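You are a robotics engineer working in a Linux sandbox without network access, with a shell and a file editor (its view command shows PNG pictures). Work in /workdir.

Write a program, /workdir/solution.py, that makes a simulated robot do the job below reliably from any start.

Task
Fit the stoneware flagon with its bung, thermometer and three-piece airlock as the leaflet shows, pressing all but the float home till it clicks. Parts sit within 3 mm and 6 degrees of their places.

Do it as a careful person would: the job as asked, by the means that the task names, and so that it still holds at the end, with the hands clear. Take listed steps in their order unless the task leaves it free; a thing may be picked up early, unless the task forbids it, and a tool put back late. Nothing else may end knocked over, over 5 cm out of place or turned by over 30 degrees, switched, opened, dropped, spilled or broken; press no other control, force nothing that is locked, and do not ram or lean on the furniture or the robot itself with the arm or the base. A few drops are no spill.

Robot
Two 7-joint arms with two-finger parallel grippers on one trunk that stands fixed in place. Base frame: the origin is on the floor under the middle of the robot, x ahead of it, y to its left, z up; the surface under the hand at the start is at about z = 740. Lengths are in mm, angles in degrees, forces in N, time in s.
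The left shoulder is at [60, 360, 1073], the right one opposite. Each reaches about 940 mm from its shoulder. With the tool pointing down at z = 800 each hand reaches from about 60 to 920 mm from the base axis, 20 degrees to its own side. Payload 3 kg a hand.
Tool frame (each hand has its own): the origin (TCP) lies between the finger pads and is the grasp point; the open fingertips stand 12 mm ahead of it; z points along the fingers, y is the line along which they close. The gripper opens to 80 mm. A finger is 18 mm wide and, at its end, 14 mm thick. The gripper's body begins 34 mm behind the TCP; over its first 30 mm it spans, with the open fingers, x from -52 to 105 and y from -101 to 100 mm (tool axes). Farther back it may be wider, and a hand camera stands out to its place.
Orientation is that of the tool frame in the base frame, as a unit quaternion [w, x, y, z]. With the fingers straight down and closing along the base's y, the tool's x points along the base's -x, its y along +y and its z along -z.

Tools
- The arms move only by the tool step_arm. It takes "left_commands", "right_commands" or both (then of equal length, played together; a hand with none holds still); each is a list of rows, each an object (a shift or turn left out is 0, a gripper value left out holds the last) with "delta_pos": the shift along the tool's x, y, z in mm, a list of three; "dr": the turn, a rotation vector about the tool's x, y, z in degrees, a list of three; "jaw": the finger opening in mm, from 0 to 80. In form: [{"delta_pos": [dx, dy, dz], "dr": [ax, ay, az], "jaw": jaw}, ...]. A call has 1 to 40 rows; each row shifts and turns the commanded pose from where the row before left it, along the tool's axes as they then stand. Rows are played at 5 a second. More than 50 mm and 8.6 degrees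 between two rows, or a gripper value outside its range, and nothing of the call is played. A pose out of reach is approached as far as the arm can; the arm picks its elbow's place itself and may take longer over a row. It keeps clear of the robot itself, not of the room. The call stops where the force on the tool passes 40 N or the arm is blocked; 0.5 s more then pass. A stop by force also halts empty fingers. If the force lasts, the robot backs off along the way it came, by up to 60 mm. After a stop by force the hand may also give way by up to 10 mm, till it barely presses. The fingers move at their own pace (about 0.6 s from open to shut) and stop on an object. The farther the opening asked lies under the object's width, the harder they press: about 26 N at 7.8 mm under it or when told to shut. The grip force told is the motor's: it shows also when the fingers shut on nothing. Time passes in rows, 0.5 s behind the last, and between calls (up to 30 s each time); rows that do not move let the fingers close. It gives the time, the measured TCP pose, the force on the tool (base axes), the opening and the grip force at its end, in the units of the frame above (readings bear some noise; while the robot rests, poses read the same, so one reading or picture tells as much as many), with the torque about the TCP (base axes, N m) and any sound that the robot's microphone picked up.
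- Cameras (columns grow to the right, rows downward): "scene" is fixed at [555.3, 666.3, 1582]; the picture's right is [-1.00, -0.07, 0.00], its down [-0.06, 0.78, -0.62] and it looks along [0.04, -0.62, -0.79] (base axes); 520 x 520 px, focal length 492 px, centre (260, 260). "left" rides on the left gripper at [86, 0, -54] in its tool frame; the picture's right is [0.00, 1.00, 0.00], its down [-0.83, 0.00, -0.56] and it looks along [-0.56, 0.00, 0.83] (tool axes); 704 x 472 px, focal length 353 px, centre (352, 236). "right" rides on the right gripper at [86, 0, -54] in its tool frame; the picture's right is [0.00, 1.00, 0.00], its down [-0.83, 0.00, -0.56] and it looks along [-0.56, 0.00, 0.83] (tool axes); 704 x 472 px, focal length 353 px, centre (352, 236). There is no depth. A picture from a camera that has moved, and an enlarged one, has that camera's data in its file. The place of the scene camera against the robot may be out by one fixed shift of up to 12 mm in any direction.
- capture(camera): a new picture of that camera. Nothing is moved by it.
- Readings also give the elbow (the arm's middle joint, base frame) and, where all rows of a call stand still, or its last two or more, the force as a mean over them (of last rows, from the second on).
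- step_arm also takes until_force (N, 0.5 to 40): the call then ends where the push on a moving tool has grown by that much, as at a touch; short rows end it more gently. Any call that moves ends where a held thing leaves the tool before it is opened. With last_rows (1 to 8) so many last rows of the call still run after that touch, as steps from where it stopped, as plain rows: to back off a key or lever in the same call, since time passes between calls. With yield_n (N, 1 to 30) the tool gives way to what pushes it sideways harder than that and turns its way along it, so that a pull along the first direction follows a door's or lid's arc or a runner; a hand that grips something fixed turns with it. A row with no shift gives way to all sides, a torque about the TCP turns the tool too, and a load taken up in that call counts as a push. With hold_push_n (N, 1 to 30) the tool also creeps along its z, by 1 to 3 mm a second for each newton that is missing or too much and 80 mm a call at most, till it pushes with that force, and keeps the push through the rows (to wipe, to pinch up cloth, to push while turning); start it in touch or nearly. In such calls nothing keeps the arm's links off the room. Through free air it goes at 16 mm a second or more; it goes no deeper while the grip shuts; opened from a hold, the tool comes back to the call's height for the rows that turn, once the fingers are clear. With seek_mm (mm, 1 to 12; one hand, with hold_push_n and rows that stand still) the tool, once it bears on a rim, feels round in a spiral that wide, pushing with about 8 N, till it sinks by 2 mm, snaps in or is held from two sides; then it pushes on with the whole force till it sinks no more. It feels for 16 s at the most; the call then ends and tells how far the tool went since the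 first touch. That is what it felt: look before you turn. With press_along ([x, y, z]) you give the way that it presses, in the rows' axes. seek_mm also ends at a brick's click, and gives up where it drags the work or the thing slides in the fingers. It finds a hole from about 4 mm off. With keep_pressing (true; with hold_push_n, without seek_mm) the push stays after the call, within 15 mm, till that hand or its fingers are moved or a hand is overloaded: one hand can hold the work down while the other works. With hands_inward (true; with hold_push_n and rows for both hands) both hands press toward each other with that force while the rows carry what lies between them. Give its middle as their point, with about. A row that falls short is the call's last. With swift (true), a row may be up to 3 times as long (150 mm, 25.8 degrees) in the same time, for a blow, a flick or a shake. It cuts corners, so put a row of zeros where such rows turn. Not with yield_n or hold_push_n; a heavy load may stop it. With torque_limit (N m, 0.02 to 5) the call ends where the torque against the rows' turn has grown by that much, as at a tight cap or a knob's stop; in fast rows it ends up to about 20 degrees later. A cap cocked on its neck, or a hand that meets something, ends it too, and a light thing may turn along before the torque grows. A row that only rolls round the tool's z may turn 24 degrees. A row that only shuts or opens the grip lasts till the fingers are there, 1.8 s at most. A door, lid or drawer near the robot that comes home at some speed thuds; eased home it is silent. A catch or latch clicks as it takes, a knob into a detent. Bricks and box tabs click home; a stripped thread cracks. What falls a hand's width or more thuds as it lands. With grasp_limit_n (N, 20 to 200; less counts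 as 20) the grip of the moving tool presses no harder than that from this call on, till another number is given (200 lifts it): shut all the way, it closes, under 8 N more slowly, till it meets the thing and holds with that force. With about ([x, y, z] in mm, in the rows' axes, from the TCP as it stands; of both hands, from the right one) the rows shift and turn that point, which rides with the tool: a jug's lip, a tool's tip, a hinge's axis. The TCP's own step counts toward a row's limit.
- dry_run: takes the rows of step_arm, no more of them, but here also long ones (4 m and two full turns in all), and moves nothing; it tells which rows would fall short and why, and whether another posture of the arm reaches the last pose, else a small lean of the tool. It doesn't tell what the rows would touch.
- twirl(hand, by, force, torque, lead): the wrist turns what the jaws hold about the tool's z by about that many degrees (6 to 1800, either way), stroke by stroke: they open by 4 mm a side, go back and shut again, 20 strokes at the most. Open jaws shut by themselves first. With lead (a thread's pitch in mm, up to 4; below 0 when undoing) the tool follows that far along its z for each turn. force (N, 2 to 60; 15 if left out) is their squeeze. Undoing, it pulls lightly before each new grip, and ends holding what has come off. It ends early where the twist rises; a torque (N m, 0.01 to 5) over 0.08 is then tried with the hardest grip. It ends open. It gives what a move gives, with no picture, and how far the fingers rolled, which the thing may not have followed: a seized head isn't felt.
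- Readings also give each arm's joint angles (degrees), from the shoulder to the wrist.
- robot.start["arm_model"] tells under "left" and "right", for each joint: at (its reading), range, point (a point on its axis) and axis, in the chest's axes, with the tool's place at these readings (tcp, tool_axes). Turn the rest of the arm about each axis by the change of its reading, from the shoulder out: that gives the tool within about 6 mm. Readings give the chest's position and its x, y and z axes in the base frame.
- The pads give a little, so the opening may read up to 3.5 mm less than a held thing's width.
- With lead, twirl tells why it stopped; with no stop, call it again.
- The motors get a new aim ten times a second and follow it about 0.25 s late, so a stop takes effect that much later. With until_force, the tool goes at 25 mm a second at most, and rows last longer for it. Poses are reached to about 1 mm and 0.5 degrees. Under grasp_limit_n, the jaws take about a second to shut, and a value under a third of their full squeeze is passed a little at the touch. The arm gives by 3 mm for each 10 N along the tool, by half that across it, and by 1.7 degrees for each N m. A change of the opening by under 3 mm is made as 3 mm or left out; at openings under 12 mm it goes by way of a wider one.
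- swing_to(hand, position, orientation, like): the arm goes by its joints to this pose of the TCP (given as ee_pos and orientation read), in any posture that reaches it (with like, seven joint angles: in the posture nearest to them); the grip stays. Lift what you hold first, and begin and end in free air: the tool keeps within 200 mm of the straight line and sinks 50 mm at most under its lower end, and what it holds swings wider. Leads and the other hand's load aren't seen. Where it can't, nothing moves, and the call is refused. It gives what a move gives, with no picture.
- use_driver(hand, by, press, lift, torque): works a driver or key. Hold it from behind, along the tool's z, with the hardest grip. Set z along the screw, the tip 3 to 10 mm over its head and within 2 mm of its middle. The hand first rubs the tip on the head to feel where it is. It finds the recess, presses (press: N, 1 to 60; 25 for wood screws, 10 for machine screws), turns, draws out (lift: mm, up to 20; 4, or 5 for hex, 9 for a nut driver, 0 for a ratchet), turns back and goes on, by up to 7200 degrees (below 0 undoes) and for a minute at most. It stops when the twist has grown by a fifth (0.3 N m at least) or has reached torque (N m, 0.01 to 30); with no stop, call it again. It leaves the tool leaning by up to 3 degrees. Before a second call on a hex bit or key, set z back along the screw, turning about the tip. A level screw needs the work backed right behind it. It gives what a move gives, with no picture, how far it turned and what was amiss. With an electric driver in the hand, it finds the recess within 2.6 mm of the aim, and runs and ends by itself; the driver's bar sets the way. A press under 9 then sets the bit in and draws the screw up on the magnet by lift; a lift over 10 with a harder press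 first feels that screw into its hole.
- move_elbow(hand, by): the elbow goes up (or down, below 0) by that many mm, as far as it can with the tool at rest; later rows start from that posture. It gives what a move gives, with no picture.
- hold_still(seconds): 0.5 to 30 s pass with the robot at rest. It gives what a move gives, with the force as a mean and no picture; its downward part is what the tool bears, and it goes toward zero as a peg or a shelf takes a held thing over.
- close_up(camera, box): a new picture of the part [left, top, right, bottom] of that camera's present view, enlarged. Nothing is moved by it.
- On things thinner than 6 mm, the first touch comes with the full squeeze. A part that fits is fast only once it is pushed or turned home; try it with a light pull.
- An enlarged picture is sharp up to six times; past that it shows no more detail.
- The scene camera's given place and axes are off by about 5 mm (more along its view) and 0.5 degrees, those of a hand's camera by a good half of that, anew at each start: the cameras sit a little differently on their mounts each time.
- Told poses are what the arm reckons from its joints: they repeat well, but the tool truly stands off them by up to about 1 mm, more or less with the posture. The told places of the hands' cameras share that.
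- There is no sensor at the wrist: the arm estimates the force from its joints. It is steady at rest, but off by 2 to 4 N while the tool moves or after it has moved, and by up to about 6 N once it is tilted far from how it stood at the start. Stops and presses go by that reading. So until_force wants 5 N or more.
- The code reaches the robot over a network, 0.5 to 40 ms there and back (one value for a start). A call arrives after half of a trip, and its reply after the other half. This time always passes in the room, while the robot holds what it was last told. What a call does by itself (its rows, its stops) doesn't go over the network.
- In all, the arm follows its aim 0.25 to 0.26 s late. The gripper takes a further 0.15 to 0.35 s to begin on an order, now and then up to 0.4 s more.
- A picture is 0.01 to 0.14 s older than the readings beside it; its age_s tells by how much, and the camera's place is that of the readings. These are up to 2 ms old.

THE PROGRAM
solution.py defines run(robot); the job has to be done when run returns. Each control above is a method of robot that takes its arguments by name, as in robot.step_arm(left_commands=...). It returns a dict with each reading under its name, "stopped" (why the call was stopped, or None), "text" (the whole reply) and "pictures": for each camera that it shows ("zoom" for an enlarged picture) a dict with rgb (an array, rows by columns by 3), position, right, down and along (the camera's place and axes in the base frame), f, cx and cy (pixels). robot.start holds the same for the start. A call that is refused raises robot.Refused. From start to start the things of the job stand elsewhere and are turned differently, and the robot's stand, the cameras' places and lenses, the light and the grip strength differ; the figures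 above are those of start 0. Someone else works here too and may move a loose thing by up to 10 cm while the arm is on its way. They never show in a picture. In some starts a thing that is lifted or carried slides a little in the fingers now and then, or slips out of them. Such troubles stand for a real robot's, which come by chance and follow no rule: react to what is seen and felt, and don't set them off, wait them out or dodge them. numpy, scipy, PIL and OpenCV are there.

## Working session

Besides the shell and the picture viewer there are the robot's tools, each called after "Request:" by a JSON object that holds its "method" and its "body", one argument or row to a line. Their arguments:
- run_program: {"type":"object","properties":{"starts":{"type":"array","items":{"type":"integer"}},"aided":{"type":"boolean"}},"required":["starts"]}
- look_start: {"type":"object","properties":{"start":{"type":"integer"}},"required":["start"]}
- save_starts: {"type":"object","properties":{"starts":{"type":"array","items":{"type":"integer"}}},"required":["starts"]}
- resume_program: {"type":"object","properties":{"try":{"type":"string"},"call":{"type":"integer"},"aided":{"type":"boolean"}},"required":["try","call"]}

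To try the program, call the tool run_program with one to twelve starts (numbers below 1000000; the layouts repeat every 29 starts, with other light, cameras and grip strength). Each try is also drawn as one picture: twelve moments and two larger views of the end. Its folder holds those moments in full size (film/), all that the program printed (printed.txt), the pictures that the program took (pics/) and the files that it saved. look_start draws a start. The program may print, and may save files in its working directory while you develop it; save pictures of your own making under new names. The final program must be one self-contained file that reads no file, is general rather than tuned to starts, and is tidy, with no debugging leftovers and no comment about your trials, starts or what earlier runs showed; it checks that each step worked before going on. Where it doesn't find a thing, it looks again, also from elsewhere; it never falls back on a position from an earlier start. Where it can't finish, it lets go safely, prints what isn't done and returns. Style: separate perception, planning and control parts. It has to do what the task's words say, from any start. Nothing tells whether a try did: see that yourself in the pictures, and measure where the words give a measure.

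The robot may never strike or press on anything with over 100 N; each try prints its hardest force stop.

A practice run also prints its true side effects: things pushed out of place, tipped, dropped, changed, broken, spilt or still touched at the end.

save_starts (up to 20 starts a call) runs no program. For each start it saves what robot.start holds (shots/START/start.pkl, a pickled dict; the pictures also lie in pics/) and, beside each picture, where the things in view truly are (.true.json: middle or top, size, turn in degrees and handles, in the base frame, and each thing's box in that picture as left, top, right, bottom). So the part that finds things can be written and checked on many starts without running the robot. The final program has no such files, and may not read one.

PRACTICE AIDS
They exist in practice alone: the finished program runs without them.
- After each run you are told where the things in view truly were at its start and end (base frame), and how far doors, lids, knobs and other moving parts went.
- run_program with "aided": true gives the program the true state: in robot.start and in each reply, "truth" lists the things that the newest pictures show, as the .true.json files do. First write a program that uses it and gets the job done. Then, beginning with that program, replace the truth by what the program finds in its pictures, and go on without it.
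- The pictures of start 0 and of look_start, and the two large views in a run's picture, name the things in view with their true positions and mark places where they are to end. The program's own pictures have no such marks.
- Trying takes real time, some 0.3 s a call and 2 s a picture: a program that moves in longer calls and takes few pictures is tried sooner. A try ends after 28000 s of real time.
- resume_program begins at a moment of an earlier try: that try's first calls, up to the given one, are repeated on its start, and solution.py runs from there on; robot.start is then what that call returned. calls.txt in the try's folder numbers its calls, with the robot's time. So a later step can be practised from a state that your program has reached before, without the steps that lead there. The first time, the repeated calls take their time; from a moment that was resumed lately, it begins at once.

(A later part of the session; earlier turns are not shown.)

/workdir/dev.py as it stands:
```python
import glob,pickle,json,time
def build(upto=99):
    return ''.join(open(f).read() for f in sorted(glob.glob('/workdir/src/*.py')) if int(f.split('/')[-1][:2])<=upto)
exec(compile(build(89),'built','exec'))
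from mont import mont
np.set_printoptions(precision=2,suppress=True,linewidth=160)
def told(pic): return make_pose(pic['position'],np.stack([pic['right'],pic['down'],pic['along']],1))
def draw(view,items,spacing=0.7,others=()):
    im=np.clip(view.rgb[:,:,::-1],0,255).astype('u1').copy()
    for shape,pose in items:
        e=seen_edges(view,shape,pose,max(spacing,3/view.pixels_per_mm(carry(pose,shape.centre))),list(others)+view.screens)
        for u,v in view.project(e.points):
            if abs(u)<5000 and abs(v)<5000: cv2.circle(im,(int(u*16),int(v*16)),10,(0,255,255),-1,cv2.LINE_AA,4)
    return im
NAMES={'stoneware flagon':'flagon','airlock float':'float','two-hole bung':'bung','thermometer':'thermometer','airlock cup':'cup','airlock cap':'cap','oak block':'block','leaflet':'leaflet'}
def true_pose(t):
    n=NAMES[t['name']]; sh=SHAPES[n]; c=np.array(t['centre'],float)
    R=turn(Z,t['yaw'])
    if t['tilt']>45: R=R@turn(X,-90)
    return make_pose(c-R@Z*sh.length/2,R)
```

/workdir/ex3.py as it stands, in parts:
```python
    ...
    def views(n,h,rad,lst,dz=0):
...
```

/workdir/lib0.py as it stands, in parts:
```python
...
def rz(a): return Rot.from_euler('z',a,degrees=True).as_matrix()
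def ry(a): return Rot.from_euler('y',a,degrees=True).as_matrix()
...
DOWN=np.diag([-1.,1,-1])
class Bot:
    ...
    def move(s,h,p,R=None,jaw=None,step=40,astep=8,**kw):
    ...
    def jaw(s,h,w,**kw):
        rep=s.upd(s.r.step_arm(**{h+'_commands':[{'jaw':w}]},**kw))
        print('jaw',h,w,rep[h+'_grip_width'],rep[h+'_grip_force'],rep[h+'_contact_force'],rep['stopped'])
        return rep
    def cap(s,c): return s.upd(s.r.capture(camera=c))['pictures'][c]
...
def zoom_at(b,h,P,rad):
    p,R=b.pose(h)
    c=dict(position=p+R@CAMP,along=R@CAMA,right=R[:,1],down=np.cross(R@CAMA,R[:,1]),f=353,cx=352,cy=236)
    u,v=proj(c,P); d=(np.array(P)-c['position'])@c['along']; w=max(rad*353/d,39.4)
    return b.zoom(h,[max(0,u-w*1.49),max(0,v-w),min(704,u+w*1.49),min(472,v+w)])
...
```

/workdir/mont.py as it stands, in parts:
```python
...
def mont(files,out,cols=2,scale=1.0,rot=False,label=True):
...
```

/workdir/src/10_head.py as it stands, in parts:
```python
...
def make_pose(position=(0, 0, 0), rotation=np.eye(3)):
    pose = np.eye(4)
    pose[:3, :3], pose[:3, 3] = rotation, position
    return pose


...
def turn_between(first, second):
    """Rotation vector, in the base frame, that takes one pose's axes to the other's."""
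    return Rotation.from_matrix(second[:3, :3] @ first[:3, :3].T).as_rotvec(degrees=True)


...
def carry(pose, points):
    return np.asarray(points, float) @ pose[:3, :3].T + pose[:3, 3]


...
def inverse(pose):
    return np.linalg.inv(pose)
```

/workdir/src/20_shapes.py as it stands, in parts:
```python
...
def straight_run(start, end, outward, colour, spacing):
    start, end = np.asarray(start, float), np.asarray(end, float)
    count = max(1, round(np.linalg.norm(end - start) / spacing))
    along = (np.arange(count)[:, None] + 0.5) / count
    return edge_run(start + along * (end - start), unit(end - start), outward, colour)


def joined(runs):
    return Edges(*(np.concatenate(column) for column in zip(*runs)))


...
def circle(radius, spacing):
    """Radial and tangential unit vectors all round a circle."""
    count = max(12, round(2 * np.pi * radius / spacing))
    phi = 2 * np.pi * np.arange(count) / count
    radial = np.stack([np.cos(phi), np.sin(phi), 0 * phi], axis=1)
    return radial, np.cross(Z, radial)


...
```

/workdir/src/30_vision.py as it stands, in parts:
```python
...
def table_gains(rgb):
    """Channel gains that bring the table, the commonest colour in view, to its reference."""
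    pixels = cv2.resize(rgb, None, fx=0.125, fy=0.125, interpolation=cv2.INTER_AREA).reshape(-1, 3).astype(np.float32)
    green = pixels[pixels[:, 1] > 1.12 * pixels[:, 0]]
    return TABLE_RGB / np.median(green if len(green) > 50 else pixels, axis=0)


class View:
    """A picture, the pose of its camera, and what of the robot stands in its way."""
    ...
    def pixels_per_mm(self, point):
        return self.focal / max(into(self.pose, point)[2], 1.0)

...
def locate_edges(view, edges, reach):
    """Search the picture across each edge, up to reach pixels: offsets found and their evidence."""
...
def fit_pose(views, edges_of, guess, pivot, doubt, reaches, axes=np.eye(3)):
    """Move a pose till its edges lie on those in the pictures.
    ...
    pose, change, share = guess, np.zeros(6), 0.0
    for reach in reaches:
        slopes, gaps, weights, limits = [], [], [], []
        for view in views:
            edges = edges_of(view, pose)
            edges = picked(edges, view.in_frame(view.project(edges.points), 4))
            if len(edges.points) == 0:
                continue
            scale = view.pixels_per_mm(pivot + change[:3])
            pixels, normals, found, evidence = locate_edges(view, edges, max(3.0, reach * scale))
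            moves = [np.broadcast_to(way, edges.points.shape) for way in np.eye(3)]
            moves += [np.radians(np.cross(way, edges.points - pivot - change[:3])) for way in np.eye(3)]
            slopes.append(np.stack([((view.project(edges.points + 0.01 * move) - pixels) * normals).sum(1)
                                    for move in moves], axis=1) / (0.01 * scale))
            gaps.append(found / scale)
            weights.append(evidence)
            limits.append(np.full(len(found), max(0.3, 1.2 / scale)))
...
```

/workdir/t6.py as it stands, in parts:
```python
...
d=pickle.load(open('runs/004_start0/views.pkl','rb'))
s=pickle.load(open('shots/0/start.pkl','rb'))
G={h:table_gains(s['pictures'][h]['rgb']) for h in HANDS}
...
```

View /workdir/start0/pics/000_scene.png

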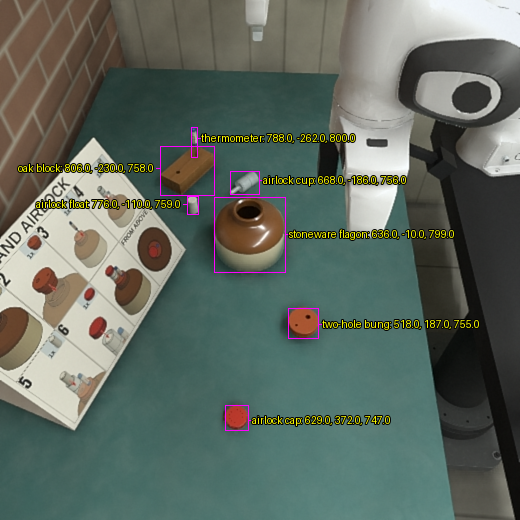

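```bash
cd /workdir; python3 - <<'E'
from dev import *
d=pickle.load(open('runs/004_start0/views.pkl','rb'))
for i,(n,h,(p,R),pic) in enumerate(d): print(i,n,h,np.round(p),np.round(pic['position']),round(pic['f']))
mont([d[i][3]['rgb'][:,:,::-1] for i in (11,12,13,14,15,0)],'v/a.png',2,1.0)
E
cat mont.py; ls runs/004_start0 runs/012_start0 runs/012_start0/pics
```

```text
0 airlock cup right [ 702. -186.  856.] [ 653. -185.  946.] 1000
1 airlock cup right [ 668. -206.  860.] [ 667. -294.  915.] 1000
2 airlock cup right [ 639. -161.  854.] [568. -98. 892.] 994
3 airlock cup right [ 616. -246.  863.] [ 550. -321.  884.] 1153
4 thermometer right [ 721. -263.  936.] [ 626. -262.  975.] 907
5 thermometer right [ 731. -362.  911.] [ 679. -450.  914.] 946
6 thermometer right [ 681. -200.  901.] [ 593. -148.  895.] 947
7 thermometer right [ 789. -260.  943.] [ 722. -257. 1020.] 865
8 airlock float right [ 749. -110.  870.] [ 662. -109.  924.] 1892
9 airlock float right [ 702. -137.  867.] [ 607. -170.  888.] 2080
10 airlock float right [ 753. -176.  874.] [ 718. -268.  903.] 2083
11 stoneware flagon left [621.  -9. 948.] [ 534.   -8. 1002.] 1059
12 stoneware flagon left [636.   5. 949.] [ 636.   92. 1003.] 1061
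13 stoneware flagon left [655. -27. 945.] [ 623.   20. 1030.] 1055
14 stoneware flagon left [576.  50. 929.] [503. 123. 923.] 1177
15 stoneware flagon left [503. 123. 894.] [431. 195. 878.] 786
16 two-hole bung left [503. 188. 850.] [415. 188. 904.] 1182
17 two-hole bung left [518. 203. 849.] [517. 291. 903.] 1178
18 two-hole bung left [518. 172. 849.] [518.  85. 904.] 1178
19 two-hole bung left [552. 187. 845.] [504. 186. 935.] 1181
20 two-hole bung left [403. 186. 855.] [300. 186. 858.] 1572
21 airlock cap left [619. 372. 834.] [532. 372. 887.] 1604
22 airlock cap left [628. 381. 834.] [628. 469. 888.] 1604
23 airlock cap left [514. 374. 846.] [411. 374. 849.] 2115
import sys,cv2,numpy as np
def mont(files,out,cols=2,scale=1.0,rot=False,label=True):
    ims=[]
    for f in files:
        im=cv2.imread(f) if isinstance(f,str) else f
        if rot: im=im[::-1,::-1].copy()
        if scale!=1: im=cv2.resize(im,None,fx=scale,fy=scale,interpolation=cv2.INTER_AREA if scale<1 else cv2.INTER_CUBIC)
        if label and isinstance(f,str): cv2.putText(im,'/'.join([f.split('/')[1][-12:],f.split('/')[-1][:-4]]) if f.count('/')>1 else f,(3,14),0,0.45,(0,255,255),1)
        ims.append(im)
    H=max(i.shape[0] for i in ims);W=max(i.shape[1] for i in ims)
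    rows=(len(ims)+cols-1)//cols
    o=np.zeros((rows*H,cols*W,3),np.uint8)
    for k,i in enumerate(ims): o[k//cols*H:k//cols*H+i.shape[0],k%cols*W:k%cols*W+i.shape[1]]=i
    cv2.imwrite(out,o)
if __name__=='__main__':
    mont(sys.argv[4:],sys.argv[1],int(sys.argv[2]),float(sys.argv[3]))
runs/004_start0:
calls.txt
film
film.png
pics
printed.txt
solution.py
views.pkl

runs/012_start0:
calls.txt
film
film.png
hand.pkl
pics
printed.txt
solution.py

runs/012_start0/pics:
000_left.json
000_left.png
000_right.json
000_right.png
000_scene.json
000_scene.png
005_zoom.json
005_zoom.png
007_zoom.json
007_zoom.png
010_zoom.json
010_zoom.png
016_zoom.json
016_zoom.png
018_zoom.json
018_zoom.png
020_zoom.json
020_zoom.png
024_zoom.json
024_zoom.png
026_zoom.json
026_zoom.png
028_zoom.json
028_zoom.png
```

View /workdir/v/a.png

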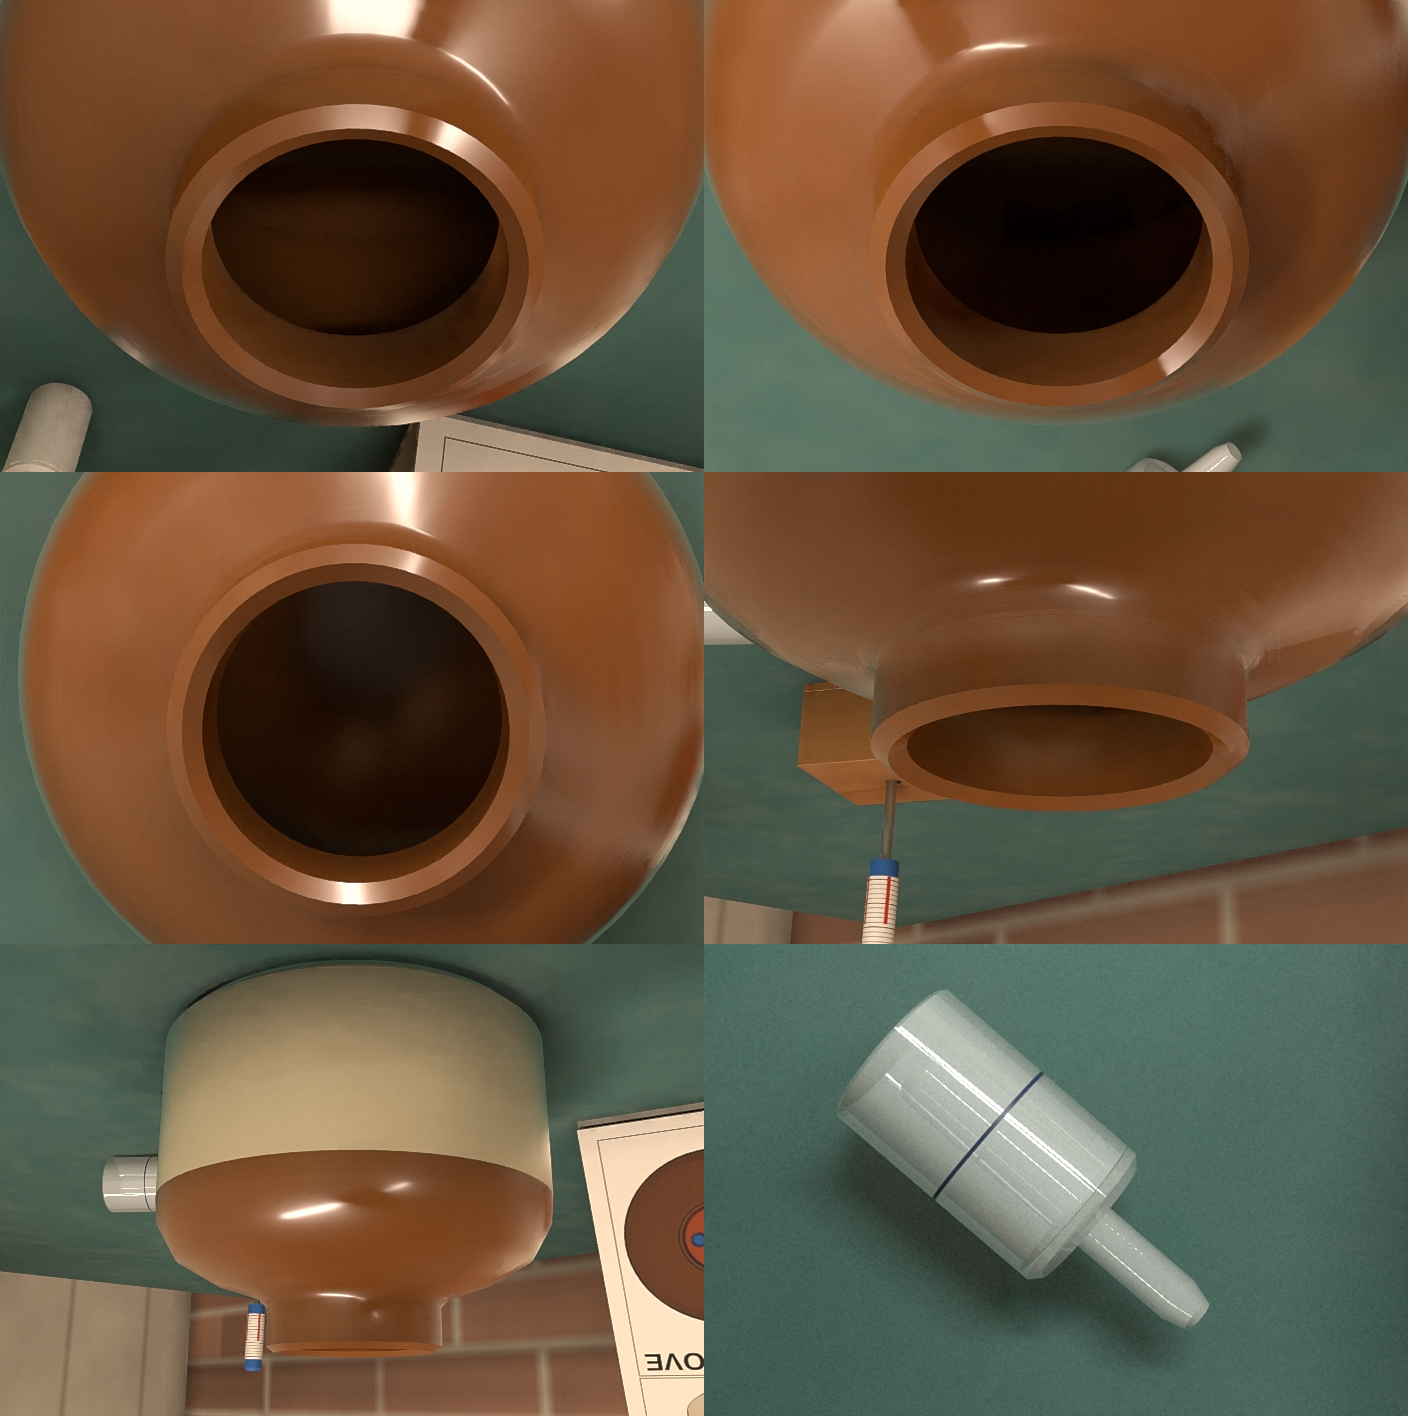

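```bash
cd /workdir; cat ex8.py; python3 - <<'E'
from dev import *
d=pickle.load(open('runs/012_start0/hand.pkl','rb'))
for i,((p,R),w,pic) in enumerate(d): print(i,np.round(p),w,round(pic['f']),pic['cx'],pic['cy'])
mont([d[i][2]['rgb'][:,:,::-1] for i in (3,5,6,8)],'v/a.png',2,1.0)
E
```

```text
def run(robot):
    b=Bot(robot); data=[]
    b.move('right',[520,-80,1000],DOWN)
    R=frame(rz(-90)@ry(34)@np.array([1,0,0.]),[0,0,-1])
    b.move('left',look_pose([520,-80,1090],R,400),R)
    for yaw in (0,90,-90):
        b.move('right',[520,-80,1000],rz(yaw)@DOWN)
        data.append((b.pose('right'),b.zoom('left',[100,60,604,400]),b.last['right_joint angles']))
    b.move('left',[450,300,1100],DOWN);b.move('right',[450,-300,1100],DOWN)
    for h in ('left','right'):
        b.move(h,b.pose(h)[0],ry(25)@DOWN)
        for w in (80,40,0):
            b.jaw(h,w); data.append((b.pose(h),b.last[h+'_grip_width'],b.zoom(h,[352-(w*1.9+110),310,352+w*1.9+110,472])))
    pickle.dump(data,open('hand.pkl','wb'))Traceback (most recent call last):
  File "<stdin>", line 3, in <module>
TypeError: list indices must be integers or slices, not str
```

View /workdir/v/a.png

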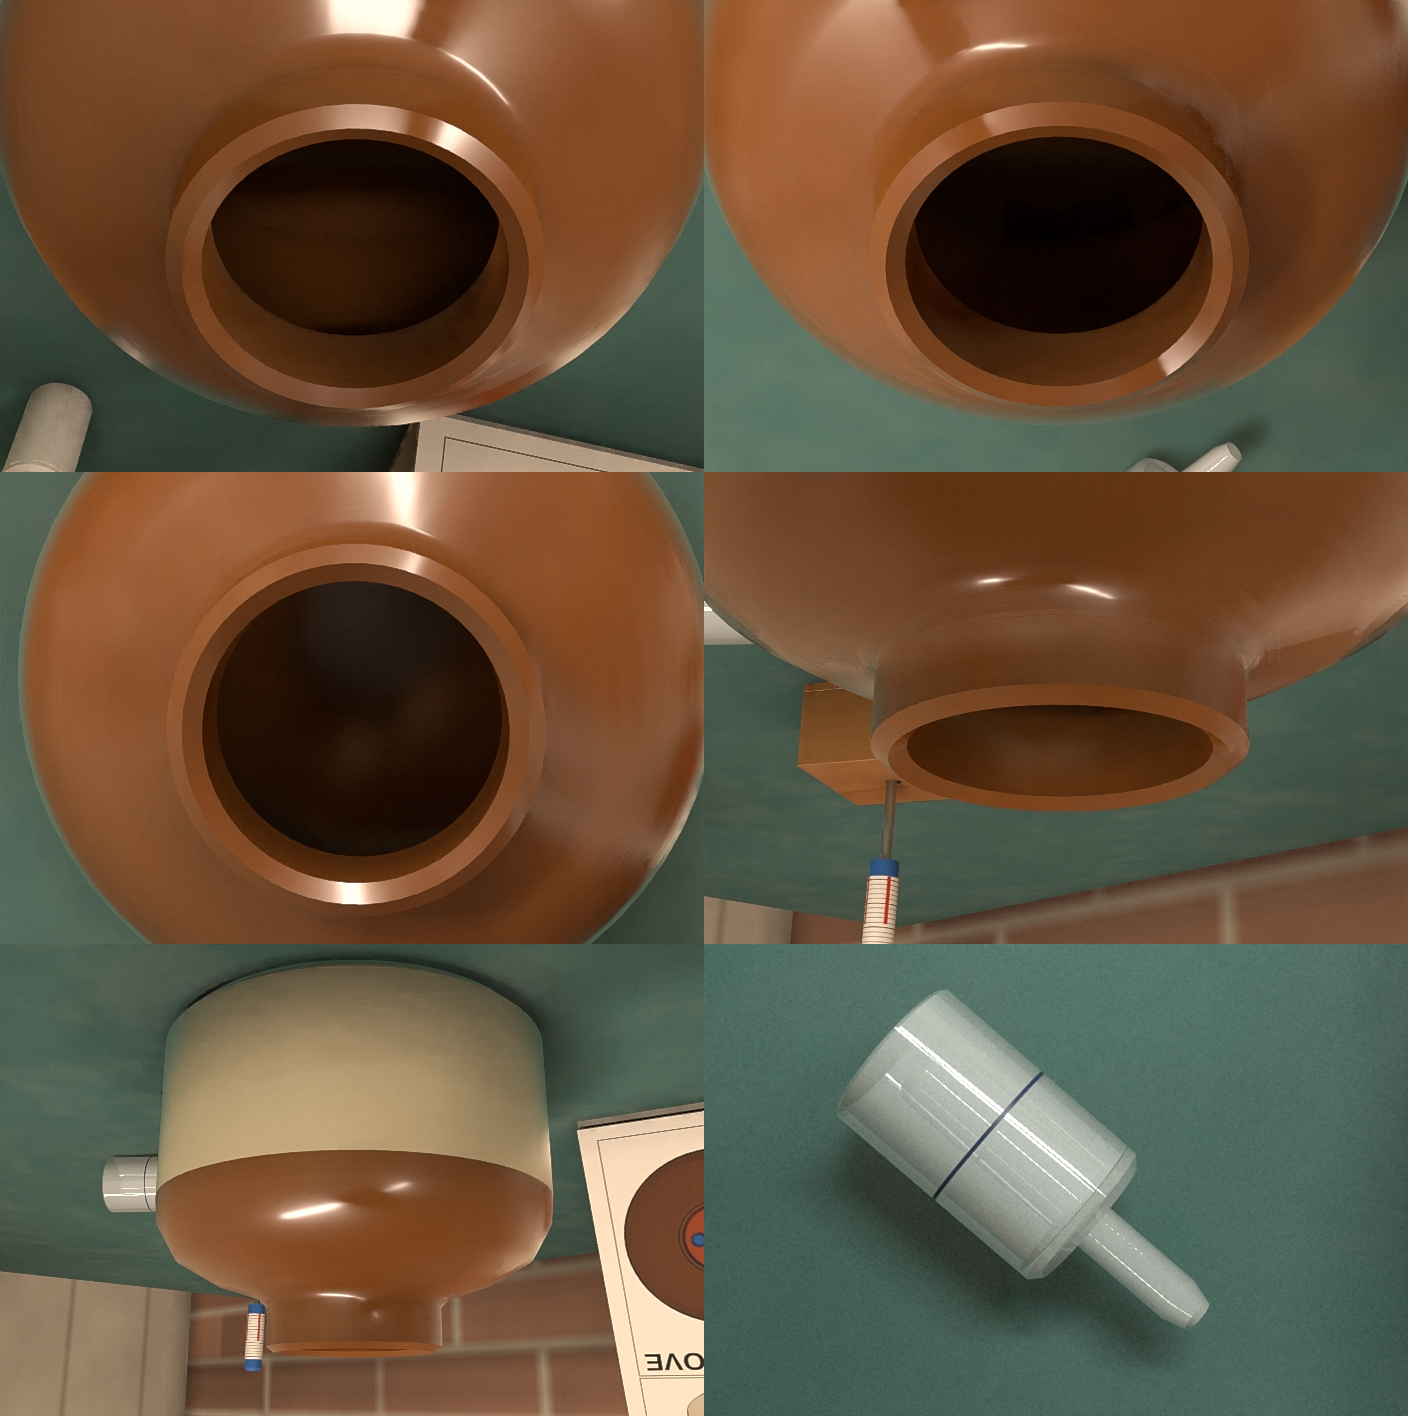

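```bash
cd /workdir; python3 - <<'E'
from dev import *
d=pickle.load(open('runs/012_start0/hand.pkl','rb'))
for i,((p,R),w,pic) in enumerate(d[3:]): print(i,np.round(p),w,round(pic['f']),pic['cx'],pic['cy'])
mont([d[i][2]['rgb'][:,:,::-1] for i in (3,5,6,8)],'v/b.png',2,1.0)
E
```

```text
0 [ 450.  300. 1100.] 80.1 474 352.0 154.9
1 [ 450.  300. 1100.] 40.0 668 352.0 25.4
2 [ 450.  300. 1100.] 0.0 1029 352.0 -215.6
3 [ 450. -300. 1100.] 80.1 474 352.0 154.9
4 [ 450. -300. 1100.] 40.0 668 352.0 25.4
5 [ 450. -300. 1100.] 0.0 1029 352.0 -215.6
```

View /workdir/v/b.png

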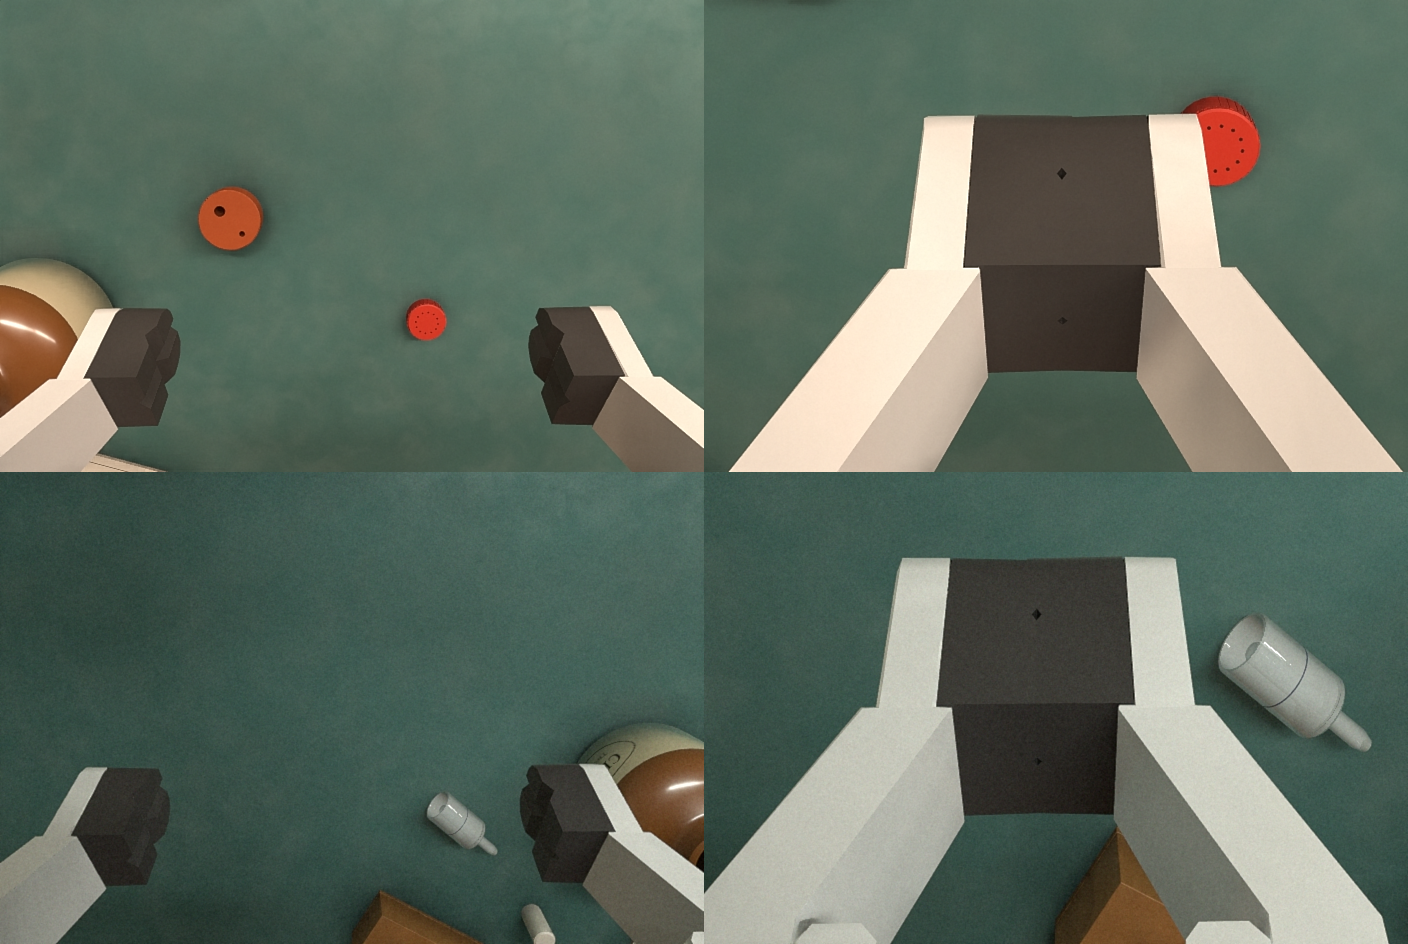

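```bash
cd /workdir; ls runs/002_start0/pics runs/003_start0/pics | head -60; cat ex1.py | head -30
```

```text
runs/002_start0/pics:
000_left.json
000_left.png
000_right.json
000_right.png
000_scene.json
000_scene.png
002_left.json
002_left.png
003_zoom.json
003_zoom.png
004_zoom.json
004_zoom.png
005_zoom.json
005_zoom.png
006_zoom.json
006_zoom.png
010_right.json
010_right.png
011_zoom.json
011_zoom.png
013_right.json
013_right.png
014_zoom.json
014_zoom.png
016_right.json
016_right.png
017_zoom.json
017_zoom.png
020_right.json
020_right.png
021_zoom.json
021_zoom.png
024_left.json
024_left.png
025_zoom.json
025_zoom.png
028_left.json
028_left.png
029_zoom.json
029_zoom.png

runs/003_start0/pics:
000_left.json
000_left.png
000_right.json
000_right.png
000_scene.json
000_scene.png
005_left.json
005_left.png
006_zoom.json
006_zoom.png
009_left.json
009_left.png
010_zoom.json
010_zoom.png
013_left.json
013_left.png
014_zoom.json
def run(robot):
    b=Bot(robot)
    print(robot.start.get('truth'))
    R=ry(-20)@DOWN
    rep=b.move('left',look_pose([930,230,873],R,400),R)
    print(rep['text']); print(rep.keys(), rep['pictures'].keys())
    c=b.cap('left')
    print(b.truth.keys())
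    for box in [(100,50,352,236),(352,50,604,236),(100,236,352,422),(352,236,604,422)]:
        z=b.zoom('left',box); print({k:(v.shape if k=='rgb' else v) for k,v in z.items()})
    b.move('left',[450,350,1100],DOWN)
    for n,h in [('airlock cup','right'),('thermometer','right'),('airlock float','right'),('stoneware flagon','right')]:
        t=np.array(b.truth[n]['centre'])
        R=DOWN
        b.move(h,look_pose(t,R,260),R)
        c=b.cap(h); u,v=proj(c,t)
        w=110 if 'flag' in n else 60
        b.zoom(h,[u-w,v-w,u+w,v+w])
    b.move('right',[500,-350,1100],DOWN)
    for n,h in [('two-hole bung','left'),('airlock cap','left')]:
        t=np.array(b.truth[n]['centre'])
        R=ry(-20)@DOWN
        b.move(h,look_pose(t,R,230),R)
        c=b.cap(h); u,v=proj(c,t)
        b.zoom(h,[u-60,v-60,u+60,v+60])
```

```bash
cd /workdir; python3 - <<'E'
from dev import *
ims=[cv2.imread(f'runs/002_start0/pics/00{i}_zoom.png')[::-1,::-1].copy() for i in (6,5,4,3)]
mont(ims,'v/b.png',2,1.0)
E
```

```text
(no output)
```

View /workdir/v/b.png

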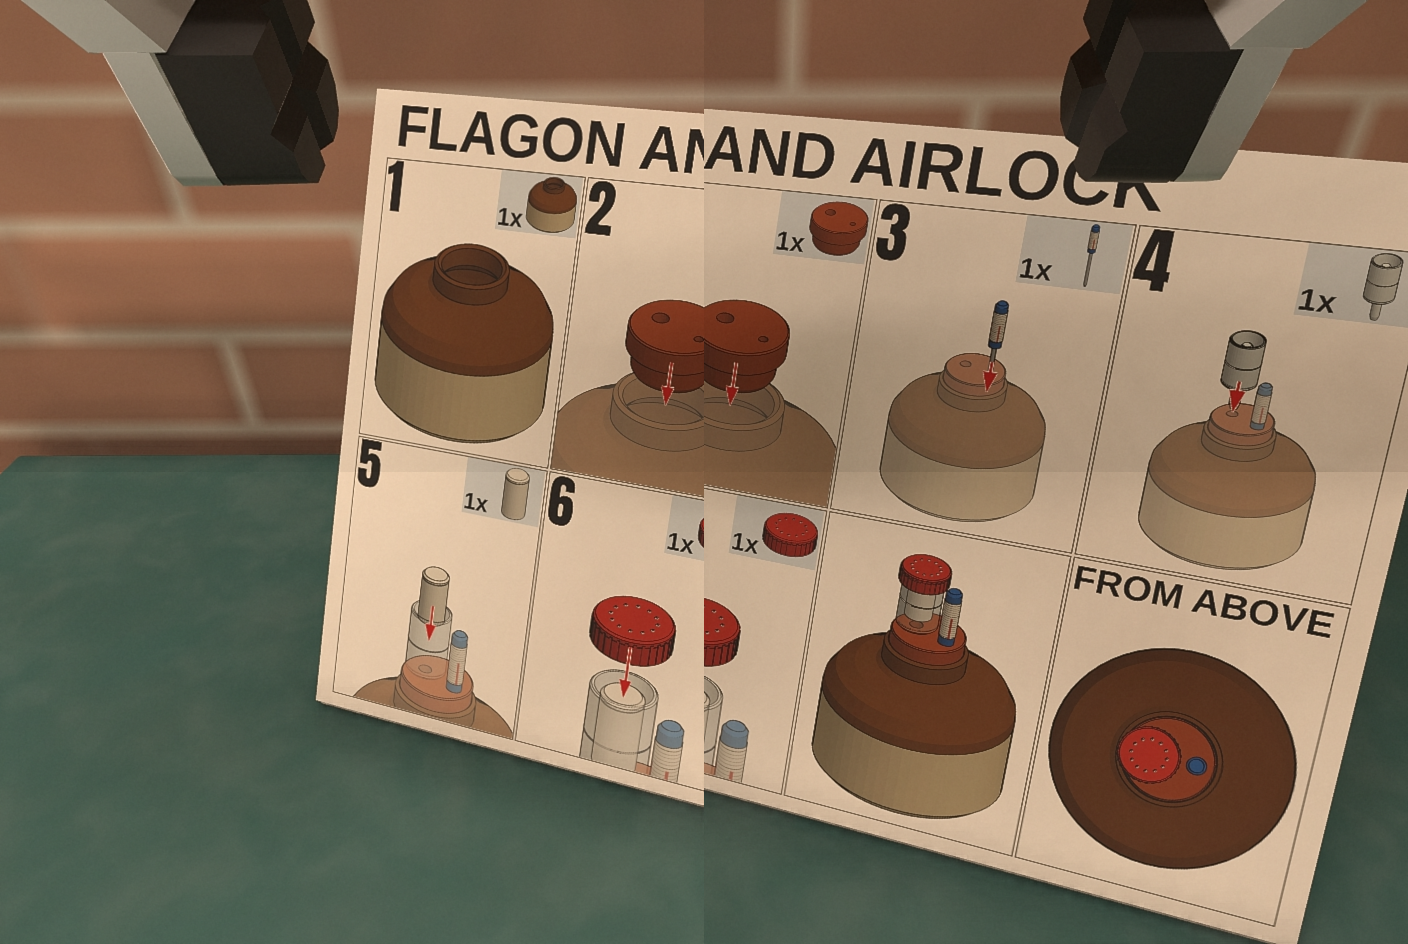

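```bash
cd /workdir; cat > t7.py <<'E'
from dev import *
from scipy.optimize import least_squares
d=pickle.load(open('runs/012_start0/hand.pkl','rb'))[3:]
s=pickle.load(open('shots/0/start.pkl','rb'))
G={h:table_gains(s['pictures'][h]['rgb']) for h in HANDS}
def groups(g):
    out=[]
    for sd in (-1,1):
        P=lambda x,y,z:[x,sd*(g+y),z]
        out+=[('seam',straight_run(P(9,9.5,-8),P(9,9.5,8),sd*Y,'pad',0.4)),
              ('tip',straight_run(P(9,3,10),P(9,8.5,10),Z,'pad',0.3)),
              ('rear',straight_run(P(-9,3,-9.5),P(-9,6.5,-9.5),-X,'pad',0.3)),
              ('heel',straight_run(P(7,7.5,-9.5),P(-7,7.5,-9.5),sd*Y,'pad',0.4)),
              ('outer',straight_run(P(9,14.2,-7),P(9,14.2,8),sd*Y,'white',0.4))]
    return out
ims=[]
for k,h in enumerate(HANDS):
    views=[]
    for (p,R),w,pic in d[3*k:3*k+3]:
        v=View(pic,inverse(make_pose(p,R))@told(pic),G[h]); v.g=w/2; views.append(v)
    def edges_of(v,pose):
        e=joined([r for n,r in groups(v.g)])
        return Edges(carry(pose,e.points),e.tangents@pose[:3,:3].T,e.outward@pose[:3,:3].T,e.colours)
    pose,share=fit_pose(views,edges_of,np.eye(4),views[0].eye,(3,3,3,.3,.3,.3),(7,5,3,2,1,.5,.3))
    print(h,share,pose[:3,3],turn_between(np.eye(4),pose))
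    for v in views:
        v.pose=inverse(pose)@v.pose; v.eye=v.pose[:3,3]
        im=np.clip(v.rgb[:,:,::-1],0,255).astype('u1').copy(); res=[]
        for n,e in groups(v.g):
            px,nr,f,ev=locate_edges(v,e,5)
            res.append(f"{n} {np.median(f)/v.pixels_per_mm(e.points[0]):.2f}({np.mean(ev):.1f})")
            for u in px: cv2.circle(im,(int(u[0]*16),int(u[1]*16)),10,(0,0,255),-1,cv2.LINE_AA,4)
        print(v.g,res); ims.append(im)
    print('eye',v.eye)
mont([ims[i] for i in (1,2,3,5)],'v/b.png',2,1.0)
E
python3 t7.py
```

```text
left 0.9055944055944056 [-1.44  1.65  1.19] [-0.02  0.01 -0.02]
40.05 ['seam -0.64(0.9)', 'tip -1.22(0.0)', 'rear -1.13(0.0)', 'heel -1.10(0.9)', 'outer -0.65(0.7)', 'seam -1.12(0.0)', 'tip -1.19(0.0)', 'rear -1.24(0.1)', 'heel -1.01(0.0)', 'outer -1.13(0.0)']
20.0 ['seam -0.02(0.9)', 'tip -0.87(0.0)', 'rear -0.79(0.0)', 'heel -0.13(0.9)', 'outer -0.08(0.9)', 'seam -0.79(0.0)', 'tip -0.85(0.0)', 'rear -0.81(0.0)', 'heel -0.74(0.0)', 'outer -0.80(0.0)']
0.0 ['seam -0.48(0.7)', 'tip -0.57(0.0)', 'rear -0.57(0.0)', 'heel -0.14(0.9)', 'outer -0.47(0.5)', 'seam -0.49(0.0)', 'tip -0.57(0.0)', 'rear -0.57(0.0)', 'heel -0.47(0.0)', 'outer -0.48(0.0)']
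eye [ 88.97  -1.6  -55.57]
right 0.824009324009324 [-0.87  0.11  1.43] [-0.    0.01 -0.  ]
40.05 ['seam 0.05(0.9)', 'tip -0.74(1.0)', 'rear -0.22(0.0)', 'heel -1.03(0.0)', 'outer 0.23(1.0)', 'seam -0.51(0.9)', 'tip -0.11(1.0)', 'rear -0.87(0.0)', 'heel -1.01(0.0)', 'outer -0.30(0.9)']
20.0 ['seam 0.25(0.9)', 'tip -0.47(1.0)', 'rear 0.11(0.0)', 'heel -0.74(0.0)', 'outer 0.43(0.9)', 'seam -0.48(0.8)', 'tip -0.07(1.0)', 'rear 0.41(0.0)', 'heel -0.72(0.0)', 'outer -0.33(0.9)']
0.0 ['seam -0.48(0.5)', 'tip -0.33(1.0)', 'rear -0.29(0.0)', 'heel -0.40(0.0)', 'outer -0.25(0.9)', 'seam -0.50(0.0)', 'tip -0.16(0.8)', 'rear -0.04(0.1)', 'heel -0.25(0.0)', 'outer -0.21(0.1)']
eye [ 88.35   0.95 -55.39]
```

View /workdir/v/b.png

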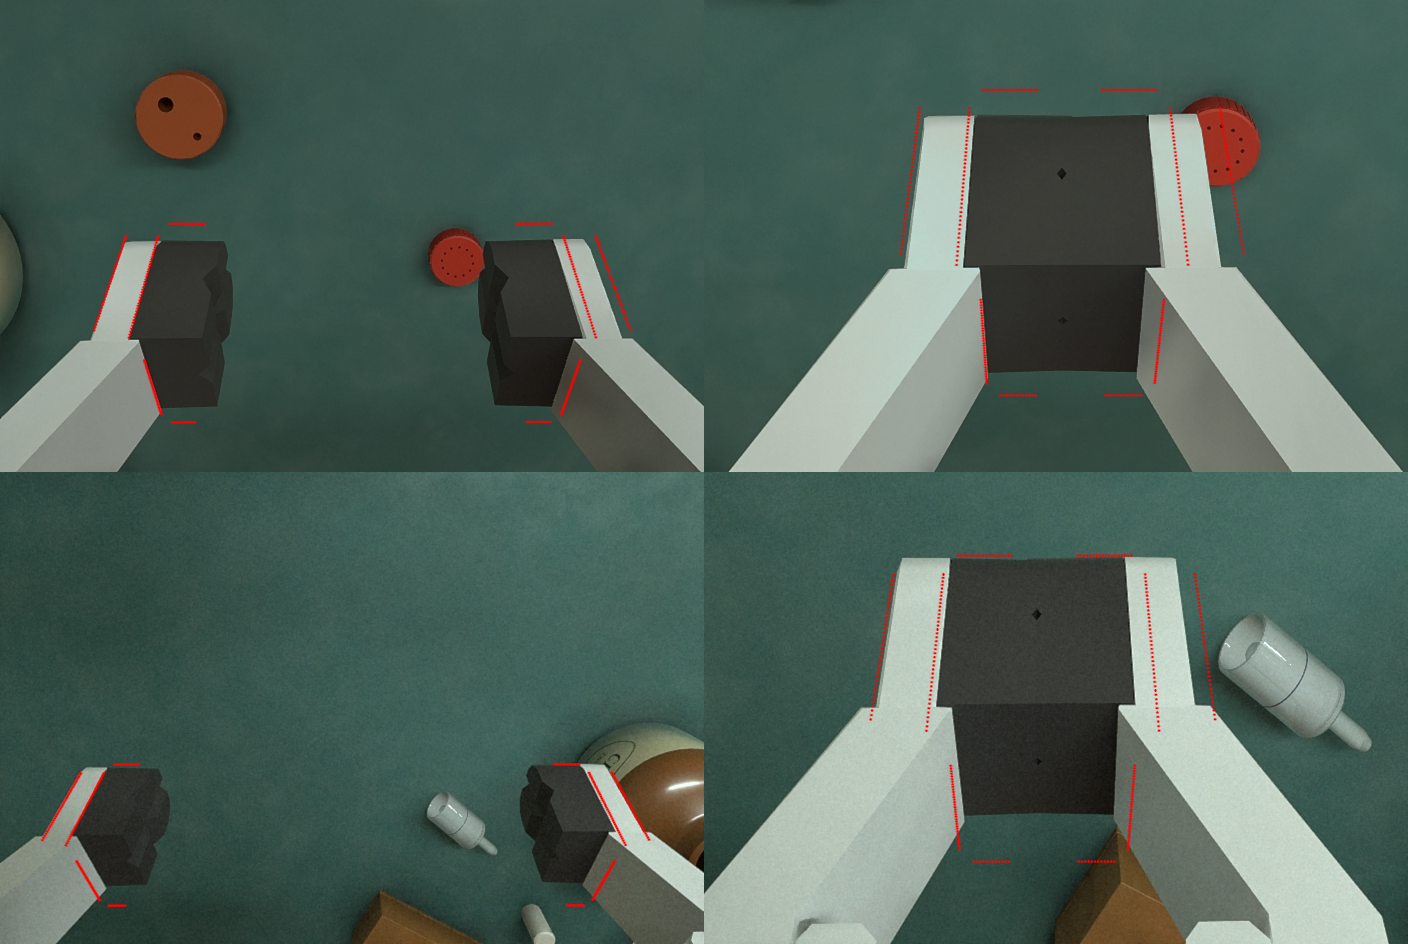

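```bash
cd /workdir; sed -i 's/scale = view.pixels_per_mm(pivot + change\[:3\])/scale = view.pixels_per_mm(edges.points.mean(axis=0))/' src/30_vision.py; python3 t7.py
```

```text
left 0.3939393939393939 [-3.52  0.91  3.68] [ 0.55 -0.01 -0.5 ]
40.05 ['seam -0.09(1.0)', 'tip -1.23(0.0)', 'rear -1.11(1.0)', 'heel 0.01(1.0)', 'outer -0.01(0.7)', 'seam -0.12(0.9)', 'tip -1.33(0.0)', 'rear -0.12(1.0)', 'heel 0.77(0.6)', 'outer 0.08(0.9)']
20.0 ['seam -0.02(0.9)', 'tip -0.93(0.0)', 'rear -0.88(0.5)', 'heel 0.41(1.0)', 'outer 0.04(0.9)', 'seam -0.09(0.9)', 'tip -0.90(0.0)', 'rear -0.35(1.0)', 'heel 0.54(0.5)', 'outer 0.13(0.9)']
0.0 ['seam -0.54(0.0)', 'tip -0.59(0.0)', 'rear -0.59(0.0)', 'heel -0.47(1.0)', 'outer -0.54(0.0)', 'seam -0.49(0.0)', 'tip -0.57(0.0)', 'rear -0.51(0.8)', 'heel -0.43(0.2)', 'outer -0.54(0.0)']
eye [ 91.03  -0.66 -58.08]
right 0.4965034965034965 [-1.15 -0.31  4.56] [ 0.24  0.08 -0.06]
40.05 ['seam -0.13(0.9)', 'tip 0.06(0.0)', 'rear -1.09(1.0)', 'heel -0.00(1.0)', 'outer 0.05(1.0)', 'seam -0.04(1.0)', 'tip -0.14(0.0)', 'rear -1.14(0.8)', 'heel -0.07(0.6)', 'outer 0.14(0.9)']
20.0 ['seam -0.02(0.9)', 'tip -0.73(0.0)', 'rear -0.59(0.0)', 'heel 0.20(1.0)', 'outer 0.17(0.9)', 'seam -0.03(0.9)', 'tip -0.84(0.0)', 'rear -0.75(0.0)', 'heel 0.16(0.8)', 'outer 0.11(1.0)']
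0.0 ['seam -0.53(0.0)', 'tip -0.46(0.0)', 'rear -0.08(0.0)', 'heel -0.47(1.0)', 'outer -0.34(0.1)', 'seam -0.52(0.0)', 'tip -0.56(0.0)', 'rear 0.04(0.0)', 'heel -0.48(0.1)', 'outer -0.21(0.0)']
eye [ 88.7    1.21 -58.42]
```

View /workdir/v/b.png

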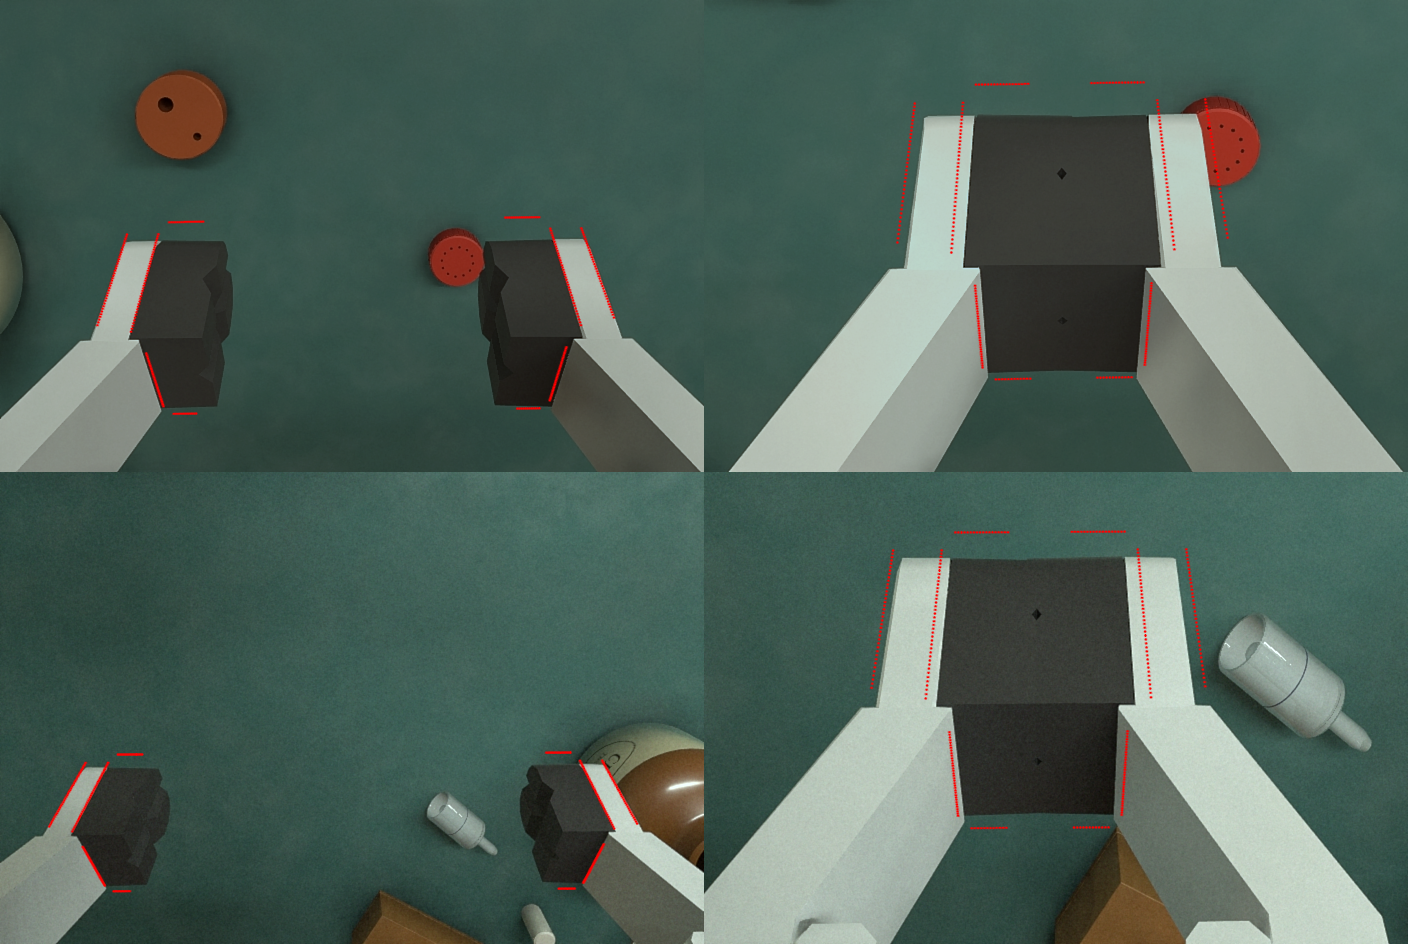

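```bash
cd /workdir; cat > ex9.py <<'E'
def lookp(target,R,dist):
    a=np.radians(25); return np.array(target,float)-R@(np.array([87.3,0,-54])+dist*np.array([-np.sin(a),0,np.cos(a)]))
def run(robot):
    b=Bot(robot); D={'finger':[],'survey':[],'look':[],'start':robot.start}
    for h,sy in (('left',1),('right',-1)):
        b.move(h,[430,sy*220,1100],DOWN)
    for h in ('left','right'):
        D['survey'].append((h,b.pose(h),b.cap(h)))
        for w in (80,50,20):
            b.jaw(h,w); g=b.last[h+'_grip_width']/2; p,R=b.pose(h)
            for s in (-1,1):
                D['finger'].append((h,b.pose(h),g,zoom_at(b,h,p+R@np.array([3,s*(g+8),1]),17)))
        b.jaw(h,80)
    D['truth']=dict(b.truth)
    b.move('right',[380,-430,1120],DOWN)
    def look(h,n,yaw,tilt,dist,rad,dz=0):
        t=np.array(D['truth'][n]['centre'])+[0,0,dz]; R=rz(yaw)@ry(-tilt)@DOWN
        p=lookp(t,R,dist)
        b.move(h,[p[0],p[1],1020],R); b.move(h,p,R)
        D['look'].append((n,h,b.pose(h),zoom_at(b,h,t,rad),dict(b.truth[n])))
        b.move(h,[p[0],p[1],1020],R)
    for yaw in (0,-90): look('left','two-hole bung',yaw,0,210,45)
    look('left','airlock cap',-45,0,210,30)
    for yaw in (0,-90): look('left','stoneware flagon',yaw,0,210,50,59)
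    b.move('left',[380,430,1120],DOWN)
    look('right','stoneware flagon',60,15,210,90,40)
    look('right','thermometer',20,0,230,70,10)
    look('right','airlock cup',60,0,220,55)
    look('right','airlock float',0,0,220,35)
    pickle.dump(D,open('data.pkl','wb'))
E
cat lib0.py ex9.py > solution.py
```

```text
(no output)
```

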